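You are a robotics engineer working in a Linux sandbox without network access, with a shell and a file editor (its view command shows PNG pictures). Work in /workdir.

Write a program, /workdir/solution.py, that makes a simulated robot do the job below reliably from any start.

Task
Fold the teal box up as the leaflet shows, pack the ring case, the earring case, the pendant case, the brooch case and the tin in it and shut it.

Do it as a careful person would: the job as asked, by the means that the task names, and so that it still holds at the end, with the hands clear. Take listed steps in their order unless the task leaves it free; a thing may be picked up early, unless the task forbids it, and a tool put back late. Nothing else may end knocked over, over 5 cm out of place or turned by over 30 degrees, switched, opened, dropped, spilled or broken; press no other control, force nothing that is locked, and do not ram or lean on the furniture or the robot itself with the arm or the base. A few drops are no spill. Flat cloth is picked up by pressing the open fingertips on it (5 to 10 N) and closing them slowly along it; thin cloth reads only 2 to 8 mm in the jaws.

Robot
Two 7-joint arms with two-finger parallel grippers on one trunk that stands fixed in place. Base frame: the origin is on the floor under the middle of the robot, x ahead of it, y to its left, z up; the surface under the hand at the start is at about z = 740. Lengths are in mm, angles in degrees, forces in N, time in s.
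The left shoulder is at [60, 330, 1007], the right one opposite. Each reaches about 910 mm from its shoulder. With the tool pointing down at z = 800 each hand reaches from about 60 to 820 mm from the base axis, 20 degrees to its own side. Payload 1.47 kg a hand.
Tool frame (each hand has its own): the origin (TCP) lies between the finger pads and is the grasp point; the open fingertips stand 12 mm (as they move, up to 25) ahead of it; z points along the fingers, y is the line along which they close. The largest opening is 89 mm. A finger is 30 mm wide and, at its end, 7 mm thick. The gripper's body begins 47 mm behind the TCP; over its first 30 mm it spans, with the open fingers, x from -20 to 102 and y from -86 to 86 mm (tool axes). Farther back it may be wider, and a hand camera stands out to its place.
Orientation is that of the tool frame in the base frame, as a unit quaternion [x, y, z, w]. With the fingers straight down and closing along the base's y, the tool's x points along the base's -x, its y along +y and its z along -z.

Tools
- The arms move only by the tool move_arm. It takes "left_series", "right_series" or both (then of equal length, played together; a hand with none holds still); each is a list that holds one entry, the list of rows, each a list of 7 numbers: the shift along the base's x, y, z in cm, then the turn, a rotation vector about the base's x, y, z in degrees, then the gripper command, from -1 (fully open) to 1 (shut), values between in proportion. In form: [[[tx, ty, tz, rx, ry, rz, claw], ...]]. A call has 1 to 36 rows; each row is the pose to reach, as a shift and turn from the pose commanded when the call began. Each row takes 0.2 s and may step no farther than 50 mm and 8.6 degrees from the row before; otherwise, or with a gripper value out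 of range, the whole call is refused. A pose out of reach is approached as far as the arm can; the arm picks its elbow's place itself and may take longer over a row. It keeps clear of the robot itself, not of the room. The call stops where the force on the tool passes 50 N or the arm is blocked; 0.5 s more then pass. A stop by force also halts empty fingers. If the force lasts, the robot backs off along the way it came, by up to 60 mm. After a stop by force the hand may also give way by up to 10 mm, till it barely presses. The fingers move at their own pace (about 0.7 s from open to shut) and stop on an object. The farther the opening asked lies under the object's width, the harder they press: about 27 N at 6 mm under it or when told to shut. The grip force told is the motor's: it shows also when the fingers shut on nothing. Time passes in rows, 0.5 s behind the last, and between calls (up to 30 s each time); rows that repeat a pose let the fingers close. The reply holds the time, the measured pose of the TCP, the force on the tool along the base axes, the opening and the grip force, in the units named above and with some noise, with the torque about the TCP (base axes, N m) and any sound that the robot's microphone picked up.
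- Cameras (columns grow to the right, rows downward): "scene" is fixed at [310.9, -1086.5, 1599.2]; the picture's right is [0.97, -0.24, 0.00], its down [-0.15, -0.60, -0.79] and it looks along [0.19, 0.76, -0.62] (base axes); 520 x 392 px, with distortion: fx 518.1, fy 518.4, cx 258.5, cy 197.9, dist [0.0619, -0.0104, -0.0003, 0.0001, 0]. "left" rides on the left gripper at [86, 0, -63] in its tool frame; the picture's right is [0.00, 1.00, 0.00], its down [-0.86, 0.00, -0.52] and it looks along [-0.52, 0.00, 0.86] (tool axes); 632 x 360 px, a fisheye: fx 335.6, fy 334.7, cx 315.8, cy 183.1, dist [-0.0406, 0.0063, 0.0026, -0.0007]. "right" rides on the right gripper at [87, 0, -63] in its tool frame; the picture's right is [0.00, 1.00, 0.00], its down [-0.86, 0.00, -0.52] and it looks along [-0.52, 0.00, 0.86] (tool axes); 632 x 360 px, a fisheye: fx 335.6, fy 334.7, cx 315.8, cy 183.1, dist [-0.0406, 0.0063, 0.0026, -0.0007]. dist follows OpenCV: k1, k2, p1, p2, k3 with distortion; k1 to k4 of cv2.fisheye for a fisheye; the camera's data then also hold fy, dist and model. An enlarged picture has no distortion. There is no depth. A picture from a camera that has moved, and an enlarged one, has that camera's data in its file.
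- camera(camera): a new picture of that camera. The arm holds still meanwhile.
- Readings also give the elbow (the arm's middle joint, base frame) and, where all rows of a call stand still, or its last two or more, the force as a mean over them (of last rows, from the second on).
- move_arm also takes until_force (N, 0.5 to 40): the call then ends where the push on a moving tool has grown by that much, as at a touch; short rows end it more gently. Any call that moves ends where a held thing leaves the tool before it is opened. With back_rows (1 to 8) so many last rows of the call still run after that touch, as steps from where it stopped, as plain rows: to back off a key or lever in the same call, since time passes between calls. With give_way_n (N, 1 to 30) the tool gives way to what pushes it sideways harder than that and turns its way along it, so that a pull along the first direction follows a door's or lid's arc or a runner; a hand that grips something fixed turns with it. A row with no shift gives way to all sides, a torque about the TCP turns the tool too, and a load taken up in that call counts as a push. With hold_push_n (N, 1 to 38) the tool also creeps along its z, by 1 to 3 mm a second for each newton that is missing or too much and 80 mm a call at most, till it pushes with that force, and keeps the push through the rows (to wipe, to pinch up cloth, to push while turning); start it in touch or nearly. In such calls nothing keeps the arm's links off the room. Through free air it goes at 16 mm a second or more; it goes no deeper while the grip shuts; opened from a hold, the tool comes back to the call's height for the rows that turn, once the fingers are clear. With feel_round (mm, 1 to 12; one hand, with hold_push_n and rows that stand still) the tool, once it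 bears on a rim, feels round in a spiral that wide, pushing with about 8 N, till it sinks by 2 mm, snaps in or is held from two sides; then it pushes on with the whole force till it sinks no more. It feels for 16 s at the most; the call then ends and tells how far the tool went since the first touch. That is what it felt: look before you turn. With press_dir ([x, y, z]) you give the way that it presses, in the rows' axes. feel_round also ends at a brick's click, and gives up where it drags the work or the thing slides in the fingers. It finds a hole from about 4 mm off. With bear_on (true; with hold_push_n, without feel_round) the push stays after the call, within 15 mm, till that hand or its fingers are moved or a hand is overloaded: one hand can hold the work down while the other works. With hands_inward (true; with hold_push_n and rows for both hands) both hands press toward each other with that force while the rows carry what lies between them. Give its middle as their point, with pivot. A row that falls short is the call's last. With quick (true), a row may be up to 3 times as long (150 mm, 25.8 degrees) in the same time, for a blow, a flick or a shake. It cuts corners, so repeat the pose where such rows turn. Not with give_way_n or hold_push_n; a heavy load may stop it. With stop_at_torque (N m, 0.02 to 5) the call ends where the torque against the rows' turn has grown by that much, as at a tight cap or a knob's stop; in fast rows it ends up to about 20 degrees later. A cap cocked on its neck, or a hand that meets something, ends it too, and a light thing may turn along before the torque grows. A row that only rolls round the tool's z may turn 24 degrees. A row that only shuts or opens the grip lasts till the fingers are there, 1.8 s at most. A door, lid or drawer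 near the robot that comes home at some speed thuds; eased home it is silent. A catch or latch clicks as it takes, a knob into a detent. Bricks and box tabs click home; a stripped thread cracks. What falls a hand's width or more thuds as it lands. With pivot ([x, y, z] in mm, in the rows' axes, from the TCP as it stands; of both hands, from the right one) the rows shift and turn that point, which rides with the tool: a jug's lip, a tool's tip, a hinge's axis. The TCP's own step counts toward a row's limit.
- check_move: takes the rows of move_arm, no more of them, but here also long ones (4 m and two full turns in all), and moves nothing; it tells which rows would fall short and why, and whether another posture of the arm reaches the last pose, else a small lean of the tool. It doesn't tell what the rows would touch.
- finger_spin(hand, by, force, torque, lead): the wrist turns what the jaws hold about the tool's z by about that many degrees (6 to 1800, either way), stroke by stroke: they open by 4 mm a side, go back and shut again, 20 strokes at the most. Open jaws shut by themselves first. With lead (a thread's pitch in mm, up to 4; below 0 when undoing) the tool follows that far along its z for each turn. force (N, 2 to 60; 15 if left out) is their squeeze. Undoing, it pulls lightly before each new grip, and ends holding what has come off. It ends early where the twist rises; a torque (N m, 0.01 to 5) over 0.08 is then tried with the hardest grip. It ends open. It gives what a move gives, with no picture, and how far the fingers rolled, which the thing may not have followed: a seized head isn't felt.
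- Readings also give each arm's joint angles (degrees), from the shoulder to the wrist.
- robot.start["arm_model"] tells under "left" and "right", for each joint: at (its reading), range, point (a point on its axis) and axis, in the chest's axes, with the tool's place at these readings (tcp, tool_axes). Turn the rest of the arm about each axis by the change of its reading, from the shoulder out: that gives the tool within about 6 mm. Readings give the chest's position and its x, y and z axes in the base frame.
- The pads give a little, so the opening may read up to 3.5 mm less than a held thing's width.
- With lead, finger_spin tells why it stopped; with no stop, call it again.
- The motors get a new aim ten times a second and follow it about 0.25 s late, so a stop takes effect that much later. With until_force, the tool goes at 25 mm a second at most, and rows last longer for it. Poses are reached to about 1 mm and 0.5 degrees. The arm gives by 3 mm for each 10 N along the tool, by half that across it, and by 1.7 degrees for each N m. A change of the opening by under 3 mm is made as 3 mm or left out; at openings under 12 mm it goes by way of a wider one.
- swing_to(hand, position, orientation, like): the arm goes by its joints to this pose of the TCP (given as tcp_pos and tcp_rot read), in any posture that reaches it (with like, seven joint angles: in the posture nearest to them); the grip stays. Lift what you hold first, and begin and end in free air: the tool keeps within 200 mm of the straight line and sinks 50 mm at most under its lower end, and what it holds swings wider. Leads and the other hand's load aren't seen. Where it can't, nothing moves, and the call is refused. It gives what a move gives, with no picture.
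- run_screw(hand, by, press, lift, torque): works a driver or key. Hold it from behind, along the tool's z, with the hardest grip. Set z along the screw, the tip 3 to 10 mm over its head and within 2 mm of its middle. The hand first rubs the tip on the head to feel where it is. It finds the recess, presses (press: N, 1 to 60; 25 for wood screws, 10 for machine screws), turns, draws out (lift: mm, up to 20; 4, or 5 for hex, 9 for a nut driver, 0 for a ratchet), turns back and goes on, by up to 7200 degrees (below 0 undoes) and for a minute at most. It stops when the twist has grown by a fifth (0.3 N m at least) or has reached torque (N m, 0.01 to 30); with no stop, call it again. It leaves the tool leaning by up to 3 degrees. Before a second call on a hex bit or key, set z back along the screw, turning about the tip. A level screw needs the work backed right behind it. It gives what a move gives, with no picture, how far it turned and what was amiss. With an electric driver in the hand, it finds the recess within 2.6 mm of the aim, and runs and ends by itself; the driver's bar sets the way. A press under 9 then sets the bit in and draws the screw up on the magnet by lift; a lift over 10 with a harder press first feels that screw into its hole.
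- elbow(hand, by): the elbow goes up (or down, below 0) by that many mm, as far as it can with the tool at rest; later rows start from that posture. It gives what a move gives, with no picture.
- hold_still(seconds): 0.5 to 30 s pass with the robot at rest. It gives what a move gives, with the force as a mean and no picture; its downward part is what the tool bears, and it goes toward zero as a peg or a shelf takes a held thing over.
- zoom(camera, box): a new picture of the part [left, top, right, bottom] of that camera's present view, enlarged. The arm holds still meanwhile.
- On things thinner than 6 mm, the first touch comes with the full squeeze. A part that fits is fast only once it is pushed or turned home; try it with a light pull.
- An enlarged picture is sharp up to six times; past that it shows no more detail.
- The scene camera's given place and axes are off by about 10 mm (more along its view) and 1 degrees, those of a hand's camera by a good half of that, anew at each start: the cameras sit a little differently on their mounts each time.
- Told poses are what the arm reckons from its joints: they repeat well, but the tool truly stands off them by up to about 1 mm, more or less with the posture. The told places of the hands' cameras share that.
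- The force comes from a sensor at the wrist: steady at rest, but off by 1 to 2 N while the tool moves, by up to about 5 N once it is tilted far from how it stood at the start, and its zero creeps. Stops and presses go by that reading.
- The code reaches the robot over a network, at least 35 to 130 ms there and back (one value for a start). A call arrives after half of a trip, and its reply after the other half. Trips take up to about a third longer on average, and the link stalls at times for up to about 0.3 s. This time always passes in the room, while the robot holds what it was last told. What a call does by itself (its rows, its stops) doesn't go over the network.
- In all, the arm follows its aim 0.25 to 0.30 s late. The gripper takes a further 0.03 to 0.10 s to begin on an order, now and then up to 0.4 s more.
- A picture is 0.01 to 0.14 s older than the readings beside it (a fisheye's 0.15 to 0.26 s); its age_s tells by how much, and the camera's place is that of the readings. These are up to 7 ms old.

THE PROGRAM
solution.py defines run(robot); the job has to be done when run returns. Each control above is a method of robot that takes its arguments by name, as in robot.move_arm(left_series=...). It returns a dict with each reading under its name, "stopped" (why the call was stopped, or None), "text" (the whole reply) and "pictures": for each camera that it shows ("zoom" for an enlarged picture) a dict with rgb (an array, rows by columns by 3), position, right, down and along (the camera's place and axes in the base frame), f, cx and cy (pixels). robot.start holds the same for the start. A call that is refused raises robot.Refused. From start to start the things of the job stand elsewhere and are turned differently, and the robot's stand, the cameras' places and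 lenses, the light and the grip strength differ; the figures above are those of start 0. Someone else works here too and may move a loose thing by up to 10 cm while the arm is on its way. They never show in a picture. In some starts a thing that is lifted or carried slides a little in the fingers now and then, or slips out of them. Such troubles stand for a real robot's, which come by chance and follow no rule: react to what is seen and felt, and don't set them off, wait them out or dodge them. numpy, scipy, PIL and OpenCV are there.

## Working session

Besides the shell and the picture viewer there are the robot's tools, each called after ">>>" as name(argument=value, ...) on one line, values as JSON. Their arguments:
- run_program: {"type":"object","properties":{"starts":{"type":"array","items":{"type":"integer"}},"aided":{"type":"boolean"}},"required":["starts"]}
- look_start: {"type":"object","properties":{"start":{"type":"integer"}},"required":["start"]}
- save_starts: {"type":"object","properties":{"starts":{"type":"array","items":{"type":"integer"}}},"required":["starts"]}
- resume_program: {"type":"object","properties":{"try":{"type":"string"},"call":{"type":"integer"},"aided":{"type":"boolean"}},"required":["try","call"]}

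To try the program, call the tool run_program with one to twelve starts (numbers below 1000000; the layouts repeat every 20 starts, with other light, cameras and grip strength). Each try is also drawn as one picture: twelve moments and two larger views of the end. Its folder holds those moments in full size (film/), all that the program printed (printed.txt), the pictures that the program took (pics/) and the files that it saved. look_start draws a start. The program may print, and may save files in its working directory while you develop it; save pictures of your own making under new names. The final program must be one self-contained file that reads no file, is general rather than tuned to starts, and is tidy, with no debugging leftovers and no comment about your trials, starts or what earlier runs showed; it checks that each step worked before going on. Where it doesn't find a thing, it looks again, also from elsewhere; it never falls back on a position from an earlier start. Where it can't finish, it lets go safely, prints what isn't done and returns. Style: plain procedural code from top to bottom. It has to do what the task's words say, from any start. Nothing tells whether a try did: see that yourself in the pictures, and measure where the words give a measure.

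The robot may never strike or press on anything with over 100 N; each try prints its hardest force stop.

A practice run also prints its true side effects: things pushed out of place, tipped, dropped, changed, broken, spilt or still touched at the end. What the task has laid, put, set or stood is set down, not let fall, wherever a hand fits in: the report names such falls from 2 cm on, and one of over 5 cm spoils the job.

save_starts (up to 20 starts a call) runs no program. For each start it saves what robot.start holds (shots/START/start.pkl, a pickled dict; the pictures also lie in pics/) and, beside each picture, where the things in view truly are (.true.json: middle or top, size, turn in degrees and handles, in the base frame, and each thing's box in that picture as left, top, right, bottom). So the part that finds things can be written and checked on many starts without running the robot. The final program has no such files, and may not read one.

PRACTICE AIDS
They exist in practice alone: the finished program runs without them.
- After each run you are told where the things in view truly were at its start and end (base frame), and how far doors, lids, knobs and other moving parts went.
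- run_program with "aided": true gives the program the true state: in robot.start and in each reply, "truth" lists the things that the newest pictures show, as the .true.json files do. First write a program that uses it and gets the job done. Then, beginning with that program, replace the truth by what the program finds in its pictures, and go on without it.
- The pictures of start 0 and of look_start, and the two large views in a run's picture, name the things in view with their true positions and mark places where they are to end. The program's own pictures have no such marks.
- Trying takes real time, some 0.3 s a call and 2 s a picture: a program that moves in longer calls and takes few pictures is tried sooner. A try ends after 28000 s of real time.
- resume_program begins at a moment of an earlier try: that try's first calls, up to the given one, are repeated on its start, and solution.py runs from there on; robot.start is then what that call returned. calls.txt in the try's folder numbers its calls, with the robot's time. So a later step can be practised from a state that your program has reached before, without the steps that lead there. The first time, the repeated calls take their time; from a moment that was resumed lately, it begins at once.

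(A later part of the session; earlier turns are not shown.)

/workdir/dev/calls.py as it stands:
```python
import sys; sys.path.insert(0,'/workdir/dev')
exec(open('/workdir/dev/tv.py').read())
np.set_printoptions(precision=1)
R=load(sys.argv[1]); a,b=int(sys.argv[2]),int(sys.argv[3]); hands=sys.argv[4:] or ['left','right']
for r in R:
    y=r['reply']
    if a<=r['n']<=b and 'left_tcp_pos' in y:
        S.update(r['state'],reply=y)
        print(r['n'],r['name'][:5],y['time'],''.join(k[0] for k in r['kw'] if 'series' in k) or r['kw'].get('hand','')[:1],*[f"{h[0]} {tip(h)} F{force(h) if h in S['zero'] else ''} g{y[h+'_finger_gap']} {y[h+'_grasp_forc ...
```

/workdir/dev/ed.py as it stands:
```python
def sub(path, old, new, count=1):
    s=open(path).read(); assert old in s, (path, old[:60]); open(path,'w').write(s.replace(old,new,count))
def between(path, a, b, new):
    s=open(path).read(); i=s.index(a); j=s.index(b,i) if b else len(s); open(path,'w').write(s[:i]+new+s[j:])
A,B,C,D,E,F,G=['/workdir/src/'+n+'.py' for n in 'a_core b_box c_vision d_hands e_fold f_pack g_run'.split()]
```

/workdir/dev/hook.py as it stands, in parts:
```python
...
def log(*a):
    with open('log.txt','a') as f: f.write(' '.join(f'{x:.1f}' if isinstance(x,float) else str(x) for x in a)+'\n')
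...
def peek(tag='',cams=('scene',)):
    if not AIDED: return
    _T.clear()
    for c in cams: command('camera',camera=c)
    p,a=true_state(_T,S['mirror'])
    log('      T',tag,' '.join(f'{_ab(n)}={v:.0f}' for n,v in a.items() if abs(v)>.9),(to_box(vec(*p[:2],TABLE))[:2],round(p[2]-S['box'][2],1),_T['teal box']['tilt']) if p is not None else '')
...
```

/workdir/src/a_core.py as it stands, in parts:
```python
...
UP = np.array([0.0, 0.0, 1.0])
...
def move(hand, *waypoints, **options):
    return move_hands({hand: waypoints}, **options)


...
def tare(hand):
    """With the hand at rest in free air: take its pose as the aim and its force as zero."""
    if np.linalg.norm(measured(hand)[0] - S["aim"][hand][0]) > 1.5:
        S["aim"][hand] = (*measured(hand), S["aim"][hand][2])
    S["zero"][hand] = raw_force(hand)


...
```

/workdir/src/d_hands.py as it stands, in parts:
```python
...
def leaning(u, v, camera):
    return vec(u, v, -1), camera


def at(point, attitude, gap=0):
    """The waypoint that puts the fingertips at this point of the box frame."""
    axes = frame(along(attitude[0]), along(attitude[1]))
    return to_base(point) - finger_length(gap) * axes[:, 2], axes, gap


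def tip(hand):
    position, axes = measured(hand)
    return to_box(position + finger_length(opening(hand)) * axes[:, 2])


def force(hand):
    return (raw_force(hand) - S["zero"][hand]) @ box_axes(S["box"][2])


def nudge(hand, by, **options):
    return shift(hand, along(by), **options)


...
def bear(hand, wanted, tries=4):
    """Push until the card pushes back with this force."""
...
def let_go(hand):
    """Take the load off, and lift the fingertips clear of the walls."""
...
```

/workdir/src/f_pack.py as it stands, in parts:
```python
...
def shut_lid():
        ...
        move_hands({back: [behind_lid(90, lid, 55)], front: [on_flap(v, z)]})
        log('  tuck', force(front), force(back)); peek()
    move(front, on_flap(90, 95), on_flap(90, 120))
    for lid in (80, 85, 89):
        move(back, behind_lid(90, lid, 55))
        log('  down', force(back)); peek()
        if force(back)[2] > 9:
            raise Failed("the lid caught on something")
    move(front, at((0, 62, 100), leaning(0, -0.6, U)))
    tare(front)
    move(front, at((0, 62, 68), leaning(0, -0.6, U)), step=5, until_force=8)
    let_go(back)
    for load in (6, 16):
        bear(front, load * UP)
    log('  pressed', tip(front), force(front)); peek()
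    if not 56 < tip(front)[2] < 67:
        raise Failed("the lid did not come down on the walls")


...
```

```bash
cd /workdir; dev/S 078_start107 'MARK pack ring' 'MARK pack earring' 150;  dev/S 078_start109 'MARK pack ring' 'MARK pack earring' 150; dev/S 078_start108 'MARK pack ring' 'MARK pack earring' 150; dev/S 078_start110 'MARK pack ring' 'MARK pack earring' 150
```

```text
MARK pack ring case call 608 t 979.0 [-13, -19, 9, 145, 4, 54, 67] [6, -4, -2, 131, 0, 53, 67]
 grasp ring case left cost 2.0 fingers [ 0. 0. -100.] camera 82.9 46
 item ring case 0.7 [443.2 478. -5.9] ((46, 46, 32), 'ring case')
 grasp ring case left cost 1.6 fingers [ 0. 0. -100.] camera 84.1 46
 call 613 t 988.1 stopped in row 11 (left hand): the force on the tool changed []
 item ring case 3.3 [506. 464. -8.7] ((46, 46, 32), 'ring case')
 grasp ring case left cost 2.1 fingers [ 0. 0. -100.] camera 81.3 46
 item ring case 0.7 [506. 460.8 -8.7] ((46, 46, 32), 'ring case')
 grasp ring case left cost 1.6 fingers [ 0. 0. -100.] camera 81.3 46
 gripped 45.1 [ 0.1 -0.1 0.3]
 slot ring case [-63. 26. 3.] room 7.8
 call 647 t 1044.6 stopped in row 24 (left hand): the held thing left the tool; []
 slot ring case [-63. 26. 3.] room 7.8
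 set ring case [-62. 27.4 99.3] [ 0.8 1.4 78.2] 37.6 [-0. -0.2 0.2]
 item ring case 5.0 [379. 99.1 6.7] ((46, 46, 32), 'ring case')
 grasp ring case left cost 150.6 fingers [ -0. 0. -100.] camera 96.7 46
MARK pack earring case call 674 t 1083.0 [8, -10, 1, 110, 0, 81, 99] [8, -10, 2, 110, 0, 81, 99]
MARK pack ring case call 635 t 1067.8 [-27, -11, 9, 138, 2, 53, 48] [9, -10, 10, 137, 2, 53, 85]
 grasp ring case left cost 1.9 fingers [ 0. 0. -100.] camera 23.0 46
 item ring case 0.9 [339.4 507.4 -68.2] ((46, 46, 32), 'ring case')
 grasp ring case left cost 0.3 fingers [ 0. 0. -100.] camera 21.8 46
 gripped 45.1 [ 0. -0.2 0.1]
 slot ring case [-63. 26. 3.] room 7.8
 call 643 t 1084.4 stopped in row 11 (left hand): the held thing left the tool; []
 slot ring case [-63. 26. 3.] room 7.8
 set ring case [-78.1 187. 98.7] [-19.4 160.5 77.6] 37.6 [-0.4 -0.1 -0.3]
 item ring case 4.3 [344.6 397.4 -75.8] ((46, 46, 32), 'ring case')
 grasp ring case left cost 2.9 fingers [ 0. 0. -100.] camera 14.2 46
 item ring case 1.0 [344. 396. -74.6] ((46, 46, 32), 'ring case')
 grasp ring case left cost 0.1 fingers [ 0. 0. -100.] camera 15.4 46
 gripped 45.1 [-0. -0.1 0.2]
 slot ring case [-63. 26. 3.] room 7.8
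 slot ring case [-63. 26. 3.] room 7.8
 call 684 t 1151.0 stopped in row 18 (left hand): the force on the tool changed []
 set ring case [-62.3 26.3 22.2] [0.7 0.3 0.3] 45.1 [-1.5 0.4 5.4]
 item ring case 1.0 [368.8 202.6 -89.2] ((46, 46, 32), 'ring case')
MARK pack earring case call 688 t 1155.7 [12, -23, 10, 149, 5, 54, 19] [14, -9, 6, 136, 1, 53, 85]
MARK pack ring case call 679 t 1139.5 [-5, 8, -2, 116, 0, 56, 46] [25, -24, -9, 149, -5, 54, 103]
 grasp ring case left cost 2.2 fingers [ 0. 0. -100.] camera 6.9 46
 item ring case 0.8 [541.4 326. -83.6] ((46, 46, 32), 'ring case')
 grasp ring case left cost 0.2 fingers [ 0. 0. -100.] camera 6.4 46
 gripped 45.1 [ 0.1 -0. 0.2]
 call 686 t 1151.8 stopped in row 4 (left hand): the held thing left the tool; []
 call 687 t 1153.6 stopped in row 6 (left hand): the force on the tool changed []
 item ring case 5.2 [540.6 326. -82.6] ((46, 46, 32), 'ring case')
 grasp ring case left cost 2.8 fingers [ -0. 0. -100.] camera 97.4 46
 item ring case 0.8 [540.6 324.8 6.2] ((46, 46, 32), 'ring case')
 grasp ring case left cost 2.5 fingers [ -0. 0. -100.] camera 96.2 46
 gripped 45.1 [-0. -0.1 0.1]
 slot ring case [-63. 26. 3.] room 7.8
 slot ring case [-63. 26. 3.] room 7.8
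 call 726 t 1222.4 stopped in row 18 (left hand): the force on the tool changed []
 set ring case [-62.8 26.1 22.5] [0.3 0.1 0.6] 45.1 [-1.8 0.3 5.1]
 item ring case 1.0 [ 426. 162.6 -105.6] ((46, 46, 32), 'ring case')
MARK pack earring case call 730 t 1227.2 [16, -8, 8, 136, 2, 53, 8] [10, -23, 6, 148, 3, 54, 97]
MARK pack ring case call 644 t 1047.2 [1, 12, -4, 111, 1, 57, 55] [-6, -10, 11, 137, 3, 53, 82]
 grasp ring case left cost 2.9 fingers [ 0. -0. -100.] camera -5.4 46
 item ring case 1.0 [455.8 277.2 -5.4] ((46, 46, 32), 'ring case')
 grasp ring case left cost 0.1 fingers [ 0. -0. -100.] camera -5.4 46
 call 649 t 1055.3 stopped in row 10 (left hand): the force on the tool changed []
 item ring case 5.4 [425.4 331.4 -93.9] ((46, 46, 32), 'ring case')
 grasp ring case left cost 2.4 fingers [ 0. 0. -100.] camera 86.1 46
 item ring case 1.0 [425.4 330.6 -93.9] ((46, 46, 32), 'ring case')
 grasp ring case left cost 2.1 fingers [ 0. 0. -100.] camera 86.1 46
 gripped 44.8 [-0.2 0.2 0.3]
 slot ring case [-63. 26. 3.] room 7.8
 slot ring case [-63. 26. 3.] room 7.8
 set ring case [-62.4 26.1 21.8] [ 0.6 0. -0.1] 44.8 [-0.1 0.2 3. ]
 item ring case 1.0 [ 466.6 112. -100.6] ((46, 46, 32), 'ring case')
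MARK pack earring case call 691 t 1121.5 [11, 2, 17, 124, -1, 54, 18] [-5, -10, 10, 137, 2, 53, 83]
```

```bash
cd /workdir; python3 - <<'E'
exec(open('dev/ed.py').read())
sub(F,'''    move(front, at((0, 62, 100), leaning(0, -0.6, U)))
    tare(front)
    move(front, at((0, 62, 68), leaning(0, -0.6, U)), step=5, until_force=8)
    let_go(back)
    for load in (6, 16):
        bear(front, load * UP)
    log('  pressed', tip(front), force(front)); peek()
    if not 56 < tip(front)[2] < 67:
''','''    move(front, at((0, 63.5, 100), leaning(0, -0.6, U)))
    tare(front)
    move(front, at((0, 63.5, 68), leaning(0, -0.6, U)), step=5, until_force=8)
    let_go(back)
    for _ in range(9):
        if force(front)[2] < 10 and tip(front)[2] > 62:
            nudge(front, -1.5 * UP)
    log('  pressed', tip(front), force(front)); peek()
    if tip(front)[2] > 67:
''')
E
dev/B
```

```text
UNDEFINED {'RESUMES'}
```

>>> run_program(starts=[100,106,119,111,103,114])

```text
start 100: the program ran to its end; ended at 700 s after 427 calls; force stops 0; side effects: none; picture: runs/079_start100/film.png
truly, at the start (base frame, mm): teal box middle [536.0, 15.0, 741.0], turned 177.0 degrees; ring case middle [496.0, 320.0, 756.0], turned 15.0 degrees; teal box inside top [536.0, 14.0, 743.0], turned 177.0 degrees; earring case middle [749.0, 296.0, 753.0], turned 25.0 degrees; pendant case middle [498.0, 411.0, 753.0], turned 91.0 degrees; brooch case middle [573.0, -449.0, 754.0], turned -118.0 degrees; tin middle [664.0, -342.0, 752.0], turned 113.0 degrees; teal box inner wall middle [544.0, 190.0, 741.0], turned to -0.0 degrees (shut 90.0, open 0.0); teal box wall top middle [542.0, 158.0, 741.0], turned to -0.0 degrees (shut 90.0, open 0.0); teal box front wall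 middle [541.0, 126.0, 741.0], turned to -0.0 degrees (shut 90.0, open 0.0); teal box right front ear middle [410.0, 129.0, 741.0], turned to -0.0 degrees (shut 90.0, open 0.0); teal box left front ear middle [671.0, 117.0, 741.0], turned to -0.0 degrees (shut 90.0, open 0.0); teal box right side middle [405.0, 21.0, 741.0], turned to 0.0 degrees (shut 90.0, open 0.0); teal box right back ear middle [401.0, -86.0, 741.0], turned to 0.0 degrees (shut 90.0, open 0.0); teal box right lid wing middle [407.0, -199.0, 741.0], turned to 0.0 degrees (shut 90.0, open 0.0); teal box left side middle [666.0, 10.0, 741.0], turned to 0.0 degrees (shut 90.0, open 0.0)
truly, at the end (base frame, mm): teal box middle [526.0, 54.0, 742.0], turned -179.0 degrees; ring case middle [496.0, 320.0, 756.0], turned 15.0 degrees; teal box inside top [526.0, 52.0, 743.0], turned -179.0 degrees; earring case middle [749.0, 296.0, 753.0], turned 25.0 degrees; pendant case middle [498.0, 411.0, 753.0], turned 91.0 degrees; brooch case middle [573.0, -449.0, 754.0], turned -118.0 degrees; tin middle [664.0, -342.0, 752.0], turned 113.0 degrees; teal box lid flap middle [532.0, -262.0, 750.0], turned to 21.2 degrees (shut 90.0, open 0.0); teal box lid middle [530.0, -163.0, 741.0], turned to 0.0 degrees (shut 90.0, open 0.0); teal box back wall middle [528.0, -57.0, 742.0], turned to -0.0 degrees (shut 90.0, open 0.0); teal box left back ear middle [600.0, -19.0, 771.0], turned to 97.6 degrees (shut 90.0, open 0.0); teal box right back ear middle [455.0, -22.0, 771.0], turned to 98.1 degrees (shut 90.0, open 0.0); teal box right lid wing middle [411.0, -168.0, 742.0], turned to 0.1 degrees (shut 90.0, open 0.0); teal box left lid wing middle [650.0, -164.0, 742.0], turned to 0.1 degrees (shut 90.0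, open 0.0); teal box right side middle [424.0, 52.0, 771.0], turned to 89.2 degrees (shut 90.0, open 0.0); teal box left side middle [628.0, 55.0, 771.0], turned to 89.2 degrees (shut 90.0, open 0.0)
truly, parts that move: teal box inner wall turns from 90 (shut) to 0 (open) degrees: -0 at the start, -0 to 122.2 on the way, 91.3 at the end; teal box wall top turns from 90 (shut) to 0 (open) degrees: -0 at the start, -0 to 89.2 on the way, 88 at the end; teal box front wall turns from 90 (shut) to 0 (open) degrees: -0 at the start, -0 to 90.8 on the way, 89.5 at the end; teal box right front ear turns from 90 (shut) to 0 (open) degrees: -0 at the start, -18.1 to 147.5 on the way, 89.6 at the end; teal box left front ear turns from 90 (shut) to 0 (open) degrees: -0 at the start, -23.5 to 148.5 on the way, 89.6 at the end; teal box right side turns from 90 (shut) to 0 (open) degrees: 0 at the start, 0 to 143.1 on the way, 89.2 at the end; teal box right back ear turns from 90 (shut) to 0 (open) degrees: 0 at the start, -18.1 to 172 on the way, 98.1 at the end; teal box right lid wing turns from 90 (shut) to 0 (open) degrees: 0 at the start, 0 to 0.1 on the way, 0.1 at the end
Stopped: the flap was not caught. Not done: the back wall, the wings and the flap, packing, shutting.

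start 106: the program ran to its end; ended at 1277 s after 757 calls; force stops 0; side effects: none; picture: runs/079_start106/film.png
truly, at the start (base frame, mm): teal box middle [469.0, 32.0, 741.0], turned -170.0 degrees; ring case middle [411.0, 324.0, 756.0], turned 31.0 degrees; teal box inside top [469.0, 30.0, 743.0], turned -170.0 degrees; earring case middle [678.0, 279.0, 753.0], turned -80.0 degrees; pendant case middle [483.0, 422.0, 753.0], turned 101.0 degrees; brooch case middle [647.0, -339.0, 754.0], turned -13.0 degrees; tin middle [653.0, -247.0, 752.0], turned -63.0 degrees; teal box inner wall middle [438.0, 204.0, 741.0], turned to -0.0 degrees (shut 90.0, open 0.0); teal box back wall middle [488.0, -77.0, 741.0], turned to -0.0 degrees (shut 90.0, open 0.0); teal box lid middle [506.0, -181.0, 741.0], turned to 0.0 degrees (shut 90.0, open 0.0); teal box wall top middle [444.0, 173.0, 741.0], turned to -0.0 degrees (shut 90.0, open 0.0); teal box front wall middle [450.0, 141.0, 741.0], turned to -0.0 degrees (shut 90.0, open 0.0); teal box right back ear middle [359.0, -96.0, 741.0], turned to 0.0 degrees (shut 90.0, open 0.0); teal box right lid wing middle [389.0, -205.0, 741.0], turned to 0.0 degrees (shut 90.0, open 0.0); teal box left back ear middle [616.0, -51.0, 741.0], turned to 0.0 degrees (shut 90.0, open 0.0); teal box left lid wing middle [624.0, -164.0, 741.0], turned to 0.0 degrees (shut 90.0, open 0.0)
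truly, at the end (base frame, mm): teal box wall top middle [514.0, 160.0, 800.0], turned to 88.8 degrees (shut 90.0, open 0.0); teal box front wall middle [514.0, 163.0, 771.0], turned to 89.5 degrees (shut 90.0, open 0.0); teal box back wall middle [508.0, -1.0, 771.0], turned to 87.9 degrees (shut 90.0, open 0.0); teal box inner wall middle [514.0, 156.0, 771.0], turned to 90.5 degrees (shut 90.0, open 0.0); teal box lid flap middle [513.0, 152.0, 773.0], turned to 86.9 degrees (shut 90.0, open 0.0); teal box lid middle [511.0, 75.0, 798.0], turned to 92.9 degrees (shut 90.0, open 0.0); teal box left lid wing middle [607.0, 74.0, 776.0], turned to 90.9 degrees (shut 90.0, open 0.0); teal box left side middle [613.0, 78.0, 771.0], turned to 89.4 degrees (shut 90.0, open 0.0); teal box right side middle [409.0, 86.0, 771.0], turned to 89.4 degrees (shut 90.0, open 0.0); leaflet middle [857.0, -55.0, 873.0], turned -83.0 degrees
truly, parts that move: teal box inner wall turns from 90 (shut) to 0 (open) degrees: -0 at the start, -0 to 122.4 on the way, 90.5 at the end; teal box back wall turns from 90 (shut) to 0 (open) degrees: -0 at the start, -0.1 to 90.6 on the way, 87.9 at the end; teal box lid turns from 90 (shut) to 0 (open) degrees: 0 at the start, -1 to 92.9 on the way, 92.9 at the end; teal box wall top turns from 90 (shut) to 0 (open) degrees: -0 at the start, -0.1 to 89.6 on the way, 88.8 at the end; teal box front wall turns from 90 (shut) to 0 (open) degrees: -0 at the start, -0 to 91.1 on the way, 89.5 at the end; teal box right back ear turns from 90 (shut) to 0 (open) degrees: 0 at the start, -16.9 to 172 on the way, 89.6 at the end; teal box right lid wing turns from 90 (shut) to 0 (open) degrees: 0 at the start, 0 to 162.6 on the way, 90.8 at the end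; teal box left back ear turns from 90 (shut) to 0 (open) degrees: 0 at the start, -11.5 to 172 on the way, 89.6 at the end
front wall: the arm ran into something
The box is folded, packed and shut.

start 119: the program ran to its end; ended at 1200 s after 724 calls; force stops 0; side effects: none; picture: runs/079_start119/film.png
truly, at the start (base frame, mm): teal box middle [476.0, 45.0, 741.0], turned 167.0 degrees; ring case middle [626.0, 409.0, 756.0], turned 104.0 degrees; teal box inside top [475.0, 43.0, 743.0], turned 167.0 degrees; earring case middle [428.0, 346.0, 753.0], turned 47.0 degrees; pendant case middle [691.0, 266.0, 753.0], turned 57.0 degrees; brooch case middle [488.0, -372.0, 754.0], turned -146.0 degrees; tin middle [650.0, -287.0, 752.0], turned 8.0 degrees; teal box right front ear middle [373.0, 179.0, 741.0], turned to -0.0 degrees (shut 90.0, open 0.0); teal box lid middle [426.0, -166.0, 741.0], turned to 0.0 degrees (shut 90.0, open 0.0); teal box inner wall middle [516.0, 215.0, 741.0], turned to -0.0 degrees (shut 90.0, open 0.0); teal box back wall middle [450.0, -63.0, 741.0], turned to -0.0 degrees (shut 90.0, open 0.0); teal box wall top middle [508.0, 184.0, 741.0], turned to -0.0 degrees (shut 90.0, open 0.0); teal box front wall middle [501.0, 153.0, 741.0], turned to -0.0 degrees (shut 90.0, open 0.0); teal box left lid wing middle [542.0, -196.0, 741.0], turned to 0.0 degrees (shut 90.0, open 0.0); teal box lid flap middle [403.0, -264.0, 741.0], turned to 0.0 degrees (shut 90.0, open 0.0); teal box right lid wing middle [309.0, -142.0, 741.0], turned to 0.0 degrees (shut 90.0, open 0.0)
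truly, at the end (base frame, mm): teal box wall top middle [488.0, 194.0, 800.0], turned to 88.6 degrees (shut 90.0, open 0.0); teal box front wall middle [488.0, 197.0, 771.0], turned to 89.5 degrees (shut 90.0, open 0.0); teal box back wall middle [497.0, 33.0, 771.0], turned to 87.9 degrees (shut 90.0, open 0.0); teal box inner wall middle [488.0, 190.0, 771.0], turned to 90.6 degrees (shut 90.0, open 0.0); teal box lid flap middle [488.0, 186.0, 773.0], turned to 86.9 degrees (shut 90.0, open 0.0); teal box lid middle [493.0, 109.0, 798.0], turned to 92.9 degrees (shut 90.0, open 0.0); teal box right lid wing middle [396.0, 106.0, 776.0], turned to 91.2 degrees (shut 90.0, open 0.0); teal box left lid wing middle [589.0, 117.0, 776.0], turned to 91.5 degrees (shut 90.0, open 0.0); teal box left side middle [594.0, 122.0, 771.0], turned to 89.4 degrees (shut 90.0, open 0.0); teal box right side middle [391.0, 110.0, 771.0], turned to 89.4 degrees (shut 90.0, open 0.0); leaflet middle [827.0, -79.0, 873.0], turned -91.0 degrees
truly, parts that move: teal box right front ear turns from 90 (shut) to 0 (open) degrees: -0 at the start, -16.9 to 148.8 on the way, 89.6 at the end; teal box lid turns from 90 (shut) to 0 (open) degrees: 0 at the start, -1.1 to 92.9 on the way, 92.9 at the end; teal box inner wall turns from 90 (shut) to 0 (open) degrees: -0 at the start, -0 to 122.2 on the way, 90.6 at the end; teal box back wall turns from 90 (shut) to 0 (open) degrees: -0 at the start, -0 to 90.6 on the way, 87.9 at the end; teal box wall top turns from 90 (shut) to 0 (open) degrees: -0 at the start, -0.1 to 89.7 on the way, 88.6 at the end; teal box front wall turns from 90 (shut) to 0 (open) degrees: -0 at the start, -0 to 90.9 on the way, 89.5 at the end; teal box left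 lid wing turns from 90 (shut) to 0 (open) degrees: 0 at the start, 0 to 165.4 on the way, 91.5 at the end; teal box lid flap turns from 90 (shut) to 0 (open) degrees: 0 at the start, -8.6 to 119.6 on the way, 86.9 at the end
The box is folded, packed and shut.

start 111: the program ran to its end; ended at 1343 s after 832 calls; force stops 0; side effects: none; picture: runs/079_start111/film.png
truly, at the start (base frame, mm): teal box middle [443.0, 121.0, 741.0], turned -172.0 degrees; ring case middle [557.0, 416.0, 756.0], turned -99.0 degrees; teal box inside top [443.0, 120.0, 743.0], turned -172.0 degrees; earring case middle [427.0, 449.0, 753.0], turned -153.0 degrees; pendant case middle [635.0, 248.0, 753.0], turned 90.0 degrees; brooch case middle [564.0, -309.0, 754.0], turned 91.0 degrees; tin middle [325.0, -228.0, 752.0], turned 158.0 degrees; teal box back wall middle [458.0, 12.0, 741.0], turned to -0.0 degrees (shut 90.0, open 0.0); teal box lid middle [472.0, -93.0, 741.0], turned to 0.0 degrees (shut 90.0, open 0.0); teal box inner wall middle [419.0, 295.0, 741.0], turned to -0.0 degrees (shut 90.0, open 0.0); teal box right lid wing middle [354.0, -112.0, 741.0], turned to 0.0 degrees (shut 90.0, open 0.0); teal box wall top middle [424.0, 263.0, 741.0], turned to -0.0 degrees (shut 90.0, open 0.0); teal box left lid wing middle [591.0, -80.0, 741.0], turned to 0.0 degrees (shut 90.0, open 0.0); teal box right back ear middle [328.0, -3.0, 741.0], turned to 0.0 degrees (shut 90.0, open 0.0); teal box left back ear middle [587.0, 32.0, 741.0], turned to 0.0 degrees (shut 90.0, open 0.0); teal box front wall middle [428.0, 231.0, 741.0], turned to -0.0 degrees (shut 90.0, open 0.0)
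truly, at the end (base frame, mm): teal box wall top middle [408.0, 239.0, 800.0], turned to 86.6 degrees (shut 90.0, open 0.0); teal box front wall middle [407.0, 242.0, 771.0], turned to 89.5 degrees (shut 90.0, open 0.0); teal box back wall middle [458.0, 86.0, 771.0], turned to 87.9 degrees (shut 90.0, open 0.0); teal box inner wall middle [409.0, 235.0, 771.0], turned to 92.6 degrees (shut 90.0, open 0.0); teal box lid flap middle [410.0, 231.0, 773.0], turned to 87.1 degrees (shut 90.0, open 0.0); teal box lid middle [434.0, 157.0, 799.0], turned to 92.7 degrees (shut 90.0, open 0.0); teal box left lid wing middle [525.0, 191.0, 776.0], turned to 90.9 degrees (shut 90.0, open 0.0); teal box left side middle [529.0, 196.0, 771.0], turned to 89.4 degrees (shut 90.0, open 0.0); teal box right side middle [335.0, 132.0, 771.0], turned to 89.4 degrees (shut 90.0, open 0.0); leaflet middle [800.0, 106.0, 873.0], turned -98.0 degrees
truly, parts that move: teal box back wall turns from 90 (shut) to 0 (open) degrees: -0 at the start, -0 to 90.6 on the way, 87.9 at the end; teal box lid turns from 90 (shut) to 0 (open) degrees: 0 at the start, -1 to 92.7 on the way, 92.7 at the end; teal box inner wall turns from 90 (shut) to 0 (open) degrees: -0 at the start, -0 to 122.2 on the way, 92.6 at the end; teal box right lid wing turns from 90 (shut) to 0 (open) degrees: 0 at the start, 0 to 164.8 on the way, 91.3 at the end; teal box wall top turns from 90 (shut) to 0 (open) degrees: -0 at the start, -0 to 88.1 on the way, 86.6 at the end; teal box left lid wing turns from 90 (shut) to 0 (open) degrees: 0 at the start, 0 to 164.8 on the way, 90.9 at the end; teal box right back ear turns from 90 (shut) to 0 (open) degrees: 0 at the start, -16.6 to 172 on the way, 89.6 at the end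; teal box left back ear turns from 90 (shut) to 0 (open) degrees: 0 at the start, -19.6 to 172 on the way, 89.6 at the end
The box is folded, packed and shut.

start 103: the program ran to its end; ended at 1281 s after 782 calls; force stops 0; side effects: none; picture: runs/079_start103/film.png
truly, at the start (base frame, mm): teal box middle [400.0, 26.0, 741.0], turned 165.0 degrees; ring case middle [444.0, 295.0, 756.0], turned -102.0 degrees; teal box inside top [400.0, 24.0, 743.0], turned 165.0 degrees; earring case middle [288.0, 250.0, 753.0], turned -154.0 degrees; pendant case middle [439.0, 450.0, 753.0], turned 26.0 degrees; brooch case middle [353.0, -396.0, 754.0], turned -38.0 degrees; tin middle [625.0, -220.0, 752.0], turned -44.0 degrees; teal box inner wall middle [445.0, 195.0, 741.0], turned to -0.0 degrees (shut 90.0, open 0.0); teal box wall top middle [437.0, 164.0, 741.0], turned to -0.0 degrees (shut 90.0, open 0.0); teal box front wall middle [429.0, 133.0, 741.0], turned to -0.0 degrees (shut 90.0, open 0.0); teal box left back ear middle [499.0, -111.0, 741.0], turned to 0.0 degrees (shut 90.0, open 0.0); teal box back wall middle [372.0, -81.0, 741.0], turned to -0.0 degrees (shut 90.0, open 0.0); teal box right front ear middle [302.0, 164.0, 741.0], turned to -0.0 degrees (shut 90.0, open 0.0); teal box left front ear middle [554.0, 97.0, 741.0], turned to -0.0 degrees (shut 90.0, open 0.0); teal box left side middle [527.0, -7.0, 741.0], turned to 0.0 degrees (shut 90.0, open 0.0); teal box left lid wing middle [459.0, -217.0, 741.0], turned to 0.0 degrees (shut 90.0, open 0.0)
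truly, at the end (base frame, mm): teal box wall top middle [435.0, 142.0, 800.0], turned to 87.7 degrees (shut 90.0, open 0.0); teal box back wall middle [429.0, -19.0, 771.0], turned to 87.9 degrees (shut 90.0, open 0.0); teal box front wall middle [435.0, 146.0, 771.0], turned to 89.5 degrees (shut 90.0, open 0.0); teal box inner wall middle [435.0, 139.0, 771.0], turned to 91.6 degrees (shut 90.0, open 0.0); teal box lid flap middle [435.0, 134.0, 773.0], turned to 86.9 degrees (shut 90.0, open 0.0); teal box lid middle [432.0, 57.0, 798.0], turned to 92.9 degrees (shut 90.0, open 0.0); teal box left lid wing middle [528.0, 56.0, 776.0], turned to 91.3 degrees (shut 90.0, open 0.0); teal box right lid wing middle [336.0, 64.0, 776.0], turned to 91.5 degrees (shut 90.0, open 0.0); teal box left side middle [534.0, 60.0, 771.0], turned to 89.4 degrees (shut 90.0, open 0.0); teal box right side middle [330.0, 68.0, 771.0], turned to 89.4 degrees (shut 90.0, open 0.0); leaflet middle [754.0, 63.0, 873.0], turned -86.0 degrees; filigree ring middle [350.0, -475.0, 745.0], turned -3.0 degrees; plain band middle [407.0, -490.0, 745.0], turned -162.0 degrees; filigree ring middle [523.0, -480.0, 745.0], turned -95.0 degrees; filigree ring middle [465.0, -500.0, 745.0], turned -70.0 degrees
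truly, parts that move: teal box inner wall turns from 90 (shut) to 0 (open) degrees: -0 at the start, -0 to 121.9 on the way, 91.6 at the end; teal box wall top turns from 90 (shut) to 0 (open) degrees: -0 at the start, -0.1 to 88.2 on the way, 87.7 at the end; teal box front wall turns from 90 (shut) to 0 (open) degrees: -0 at the start, -0 to 91.6 on the way, 89.5 at the end; teal box left back ear turns from 90 (shut) to 0 (open) degrees: 0 at the start, -15.8 to 172 on the way, 89.6 at the end; teal box back wall turns from 90 (shut) to 0 (open) degrees: -0 at the start, -0.1 to 90.6 on the way, 87.9 at the end; teal box right front ear turns from 90 (shut) to 0 (open) degrees: -0 at the start, -19 to 147.9 on the way, 89.6 at the end; teal box left front ear turns from 90 (shut) to 0 (open) degrees: -0 at the start, -15.9 to 150.1 on the way, 89.6 at the end; teal box left side turns from 90 (shut) to 0 (open) degrees: 0 at the start, 0 to 142.3 on the way, 89.4 at the end
The box is folded, packed and shut.

start 114: the program ran to its end; ended at 1457 s after 890 calls; force stops 0; side effects: none; picture: runs/079_start114/film.png
truly, at the start (base frame, mm): teal box middle [625.0, 97.0, 741.0], turned 171.0 degrees; ring case middle [735.0, 397.0, 756.0], turned -9.0 degrees; teal box inside top [625.0, 95.0, 743.0], turned 171.0 degrees; earring case middle [521.0, 460.0, 753.0], turned -72.0 degrees; pendant case middle [821.0, 387.0, 753.0], turned -166.0 degrees; brooch case middle [638.0, -311.0, 754.0], turned 177.0 degrees; tin middle [731.0, -310.0, 752.0], turned 22.0 degrees; teal box right lid wing middle [472.0, -101.0, 741.0], turned to 0.0 degrees (shut 90.0, open 0.0); teal box right back ear middle [479.0, 12.0, 741.0],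 turned to 0.0 degrees (shut 90.0, open 0.0); teal box lid middle [590.0, -116.0, 741.0], turned to 0.0 degrees (shut 90.0, open 0.0); teal box lid flap middle [574.0, -216.0, 741.0], turned to 0.0 degrees (shut 90.0, open 0.0); teal box back wall middle [607.0, -12.0, 741.0], turned to -0.0 degrees (shut 90.0, open 0.0); teal box right side middle [496.0, 118.0, 741.0], turned to 0.0 degrees (shut 90.0, open 0.0); teal box left lid wing middle [708.0, -139.0, 741.0], turned to 0.0 degrees (shut 90.0, open 0.0); teal box left back ear middle [737.0, -30.0, 741.0], turned to 0.0 degrees (shut 90.0, open 0.0); filigree ring middle [550.0, -425.0, 745.0], turned -3.0 degrees
truly, at the end (base frame, mm): teal box wall top middle [570.0, 135.0, 800.0], turned to 88.3 degrees (shut 90.0, open 0.0); teal box front wall middle [570.0, 139.0, 771.0], turned to 89.5 degrees (shut 90.0, open 0.0); teal box back wall middle [550.0, -25.0, 771.0], turned to 87.9 degrees (shut 90.0, open 0.0); teal box inner wall middle [569.0, 132.0, 771.0], turned to 91.0 degrees (shut 90.0, open 0.0); teal box lid flap middle [569.0, 127.0, 773.0], turned to 86.9 degrees (shut 90.0, open 0.0); teal box lid middle [559.0, 50.0, 798.0], turned to 92.9 degrees (shut 90.0, open 0.0); teal box right side middle [459.0, 70.0, 771.0], turned to 89.4 degrees (shut 90.0, open 0.0); teal box left side middle [661.0, 45.0, 771.0], turned to 89.4 degrees (shut 90.0, open 0.0); leaflet middle [948.0, 116.0, 873.0], turned -91.0 degrees; plain band middle [607.0, -440.0, 745.0], turned -162.0 degrees; filigree ring middle [665.0, -450.0, 745.0], turned -70.0 degrees; filigree ring middle [723.0, -430.0, 745.0], turned -95.0 degrees
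truly, parts that move: teal box right lid wing turns from 90 (shut) to 0 (open) degrees: 0 at the start, 0 to 162.3 on the way, 90.7 at the end; teal box right back ear turns from 90 (shut) to 0 (open) degrees: 0 at the start, -19.8 to 172 on the way, 89.6 at the end; teal box lid turns from 90 (shut) to 0 (open) degrees: 0 at the start, -1.1 to 92.9 on the way, 92.9 at the end; teal box lid flap turns from 90 (shut) to 0 (open) degrees: 0 at the start, -9 to 120.9 on the way, 86.9 at the end; teal box back wall turns from 90 (shut) to 0 (open) degrees: -0 at the start, -0 to 90.6 on the way, 87.9 at the end; teal box right side turns from 90 (shut) to 0 (open) degrees: 0 at the start, 0 to 143.8 on the way, 89.4 at the end; teal box left lid wing turns from 90 (shut) to 0 (open) degrees: 0 at the start, 0 to 166.4 on the way, 92.1 at the end; teal box left back ear turns from 90 (shut) to 0 (open) degrees: 0 at the start, -12.7 to 172 on the way, 89.6 at the end
The box is folded, packed and shut.
```

```bash
cd /workdir; dev/S 079_start100 'MARK fold_back_wall' '' 150; n=$(grep 'MARK pinch' runs/079_start100/log.txt | awk '{print $5}'); python3 dev/calls.py 079_start100 $n 427 | cut -c1-170; grep -h pinched runs/07[789]*/log.txt
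```

```text
MARK fold_back_wall call 345 t 570.0 [21, 8, -3, 116, 1, 56, 88] [24, 13, -1, 110, 0, 57, 90]
MARK slide_box call 345 t 570.0 [21, 8, -3, 116, 1, 56, 88] [24, 13, -1, 110, 0, 57, 90]
MARK raise_back call 383 t 624.9 [18, 4, -4, 121, 1, 55, 83] [32, 13, -4, 110, 1, 57, 94]
MARK pinch_flap right call 400 t 650.2 [38, 45, 6, 91, 15, 33, 30] [5, 3, -3, 122, 0, 55, 69]
 carry 38 14.1 2.7 [ 29.3 -334.7 32.9]
pinched [ 29.8 -314.8 13.3] 7.6 [-0.1 0.7 0.1]
MARK give_up call 424 t 691.5 [38, 45, 6, 91, 15, 33, 30] [-26, 34, 17, 113, 44, 54, -45]
PRINT Stopped: the flap was not caught. Not done: the back wall, the wings and the flap, packing, shutting.
MARK end call 427 t 699.7 [38, 34, 5, 89, 14, 45, 34] [-27, 22, 18, 114, 43, 64, -37]
401 swing 653.4 r l [   0.3 -200.7    2.9] F[-0.4  6.7 27.3] g0.0 22.5 r [  30.1 -363.2  144.8] F[0.1 0.2 0.1] g0.0 22.5 
402 move_ 654.7 r l [   0.3 -200.7    2.9] F[-0.7  7.  27.8] g0.0 22.9 r [  29.6 -363.7  116.5] F[ 0.1  0.1 -0.2] g0.0 22.2 
403 move_ 659.5 r l [   0.3 -200.7    2.9] F[-0.7  6.8 27.7] g0.0 22.7 r [  29.6 -362.6   21.2] F[-0.1  0.   0.4] g0.0 22.8 
404 move_ 660.7 r l [   0.3 -200.7    2.9] F[-0.7  6.8 27.7] g0.0 22.4 r [  29.9 -363.2   11.5] F[-0.  -0.1 -0.2] g0.0 22.4 
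405 move_ 662.0 r l [   0.3 -200.7    2.9] F[-0.7  6.8 27.7] g0.0 23.0 r [  30.4 -363.1    2.8] F[-0.1 -0.1 -0. ] g0.0 22.5 
406 move_ 663.2 r l [   0.3 -200.8    2.9] F[-0.7  6.8 27.7] g0.0 22.6 r [  30.1 -362.7    1.2] F[-0.1 -0.1  0. ] g0.0 22.7 
407 move_ 664.4 r l [   0.3 -200.8    2.9] F[-0.7  6.7 27.7] g0.0 22.8 r [  30.2 -363.3    0.2] F[-0.2 -0.1  0.4] g0.0 22.6 
408 move_ 665.6 r l [   0.3 -200.8    2.9] F[-0.7  6.7 27.8] g0.0 23.0 r [  30.2 -363.4    0.2] F[ 0.3 -0.4  1.4] g0.0 22.8 
409 move_ 666.8 r l [   0.3 -200.8    2.9] F[-0.5  6.5 27.5] g0.0 22.6 r [  30.3 -363.4    0.2] F[-0.9 -0.8  5.4] g0.0 22.5 
410 move_ 668.0 r l [   0.3 -200.8    2.9] F[-0.6  6.6 27.6] g0.0 22.1 r [  30.1 -360.8    0.2] F[-0.2 -2.3  3.9] g0.0 22.2 
411 move_ 669.2 r l [   0.3 -200.8    2.9] F[-0.7  6.7 27.7] g0.0 22.7 r [  29.1 -355.1    0.2] F[ 0.1 -0.9  2.1] g0.0 22.3 
412 move_ 670.3 r l [   0.3 -200.8    2.9] F[-0.7  6.7 27.7] g0.0 22.4 r [  30.  -351.4    0.1] F[ 0.2 -1.1  2. ] g0.0 22.5 
413 move_ 671.5 r l [   0.3 -200.8    2.9] F[-0.6  6.7 27.7] g0.0 22.2 r [  29.5 -348.5    0.2] F[-0.2 -2.4  2.2] g0.0 22.5 
414 move_ 672.7 r l [   0.3 -200.8    2.9] F[-0.6  6.8 27.7] g0.0 22.7 r [  29.5 -348.1    0.2] F[-1.1 -6.8  3. ] g0.0 22.6 
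415 move_ 673.9 r l [   0.3 -200.8    2.9] F[-0.7  6.9 27.8] g0.0 22.4 r [  29.3 -347.8    0.3] F[ -0.9 -10.8   3.2] g0.0 22.8 
416 move_ 675.0 r l [   0.3 -200.8    2.9] F[-0.7  6.9 27.8] g0.0 22.6 r [  29.3 -347.6    0.3] F[ -0.5 -13.    3.1] g0.0 22.4 
417 move_ 676.2 r l [   0.3 -200.8    2.9] F[-0.7  6.9 27.8] g0.0 22.2 r [  29.3 -347.4    0.3] F[ -1.7 -14.2   3.8] g0.0 22.8 
418 move_ 678.4 r l [   0.3 -200.8    2.9] F[-0.6  6.7 27.7] g0.0 23.1 r [  29.3 -334.7   32.9] F[ -1.3 -12.8   6.6] g0.0 22.5 
419 move_ 680.4 r l [   0.3 -200.8    2.9] F[-0.7  6.7 27.7] g0.0 22.8 r [  29.1 -358.5   31.8] F[0.2 0.  0.1] g0.0 22.7 
420 move_ 683.4 r l [   0.3 -200.8    2.9] F[-0.7  6.7 27.7] g0.0 23.4 r [  29.8 -341.1   55.8] F[-0.1 -1.   1.5] g30.0 0.0 
421 move_ 686.0 r l [   0.3 -200.9    2.9] F[-0.7  6.6 27.7] g0.0 22.9 r [  30.  -341.    16.9] F[ 0.1 -1.1  1.3] g30.0 0.1 
422 move_ 689.2 r l [   0.3 -200.9    2.9] F[-0.7  6.5 27.6] g0.0 22.2 r [  29.6 -315.    12.7] F[0.7 2.7 0.5] g7.6 6.2 
423 move_ 690.3 r l [   0.3 -200.9    2.9] F[-0.6  6.4 27.5] g0.0 22.7 r [  29.6 -314.9   12.7] F[-1.3  0.9  0.2] g7.6 6.3 
424 move_ 691.5 r l [   0.3 -200.9    2.9] F[-0.7  6.5 27.6] g0.0 22.7 r [  29.8 -314.8   13.3] F[-0.1  0.7  0.1] g7.6 5.3 
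425 move_ 693.3 r l [   0.3 -200.9    2.9] F[-0.7  6.5 27.6] g0.0 22.9 r [  29.  -315.6   13.2] F[-0.4 -0.7 -1.1] g20.1 0.5 
426 move_ 696.3 r l [   0.3 -200.9    2.9] F[-0.6  6.3 27.5] g0.0 22.7 r [  28.5 -315.8  114.3] F[-0.2  0.   0.1] g20.1 0.0 
427 move_ 699.7 l l [   0.7 -200.9  114.8] F[-0.3  0.1  0.1] g0.0 22.5 r [  28.9 -316.   113.9] F[ 0.3 -0.  -0.2] g20.1 0.0 
pinched [  29.5 -309.6   18.2] 3.1 [1.  2.3 1.2]
pinched [  29.9 -309.9   18.2] 3.1 [1.6 2.  0.4]
pinched [  30.1 -311.2   17.9] 3.1 [-0.6  2.2  0.1]
pinched [  30.6 -311.6   17.8] 3.1 [0.3 2.3 1.4]
pinched [  29.4 -309.9   18.9] 2.9 [1.6 0.4 1.7]
pinched [  29.1 -309.8   18.5] 3.2 [0.  2.8 2. ]
pinched [  29.9 -310.4   18.2] 3.2 [ 0.9  2.1 -0.4]
pinched [  29.8 -314.8   13.3] 7.6 [-0.1  0.7  0.1]
pinched [  29.8 -309.7   17.9] 3.2 [-1.2  0.3  2.6]
pinched [  29.1 -311.2   17.8] 3.2 [-0.8  2.2  1.8]
pinched [  29.9 -310.6   18.5] 2.9 [-3.8  0.4  2.7]
pinched [  30.  -310.5   16.9] 3.1 [0.7 2.  1.8]
pinched [  30.4 -311.1   17.7] 3.2 [-1.2  1.9  2.2]
```

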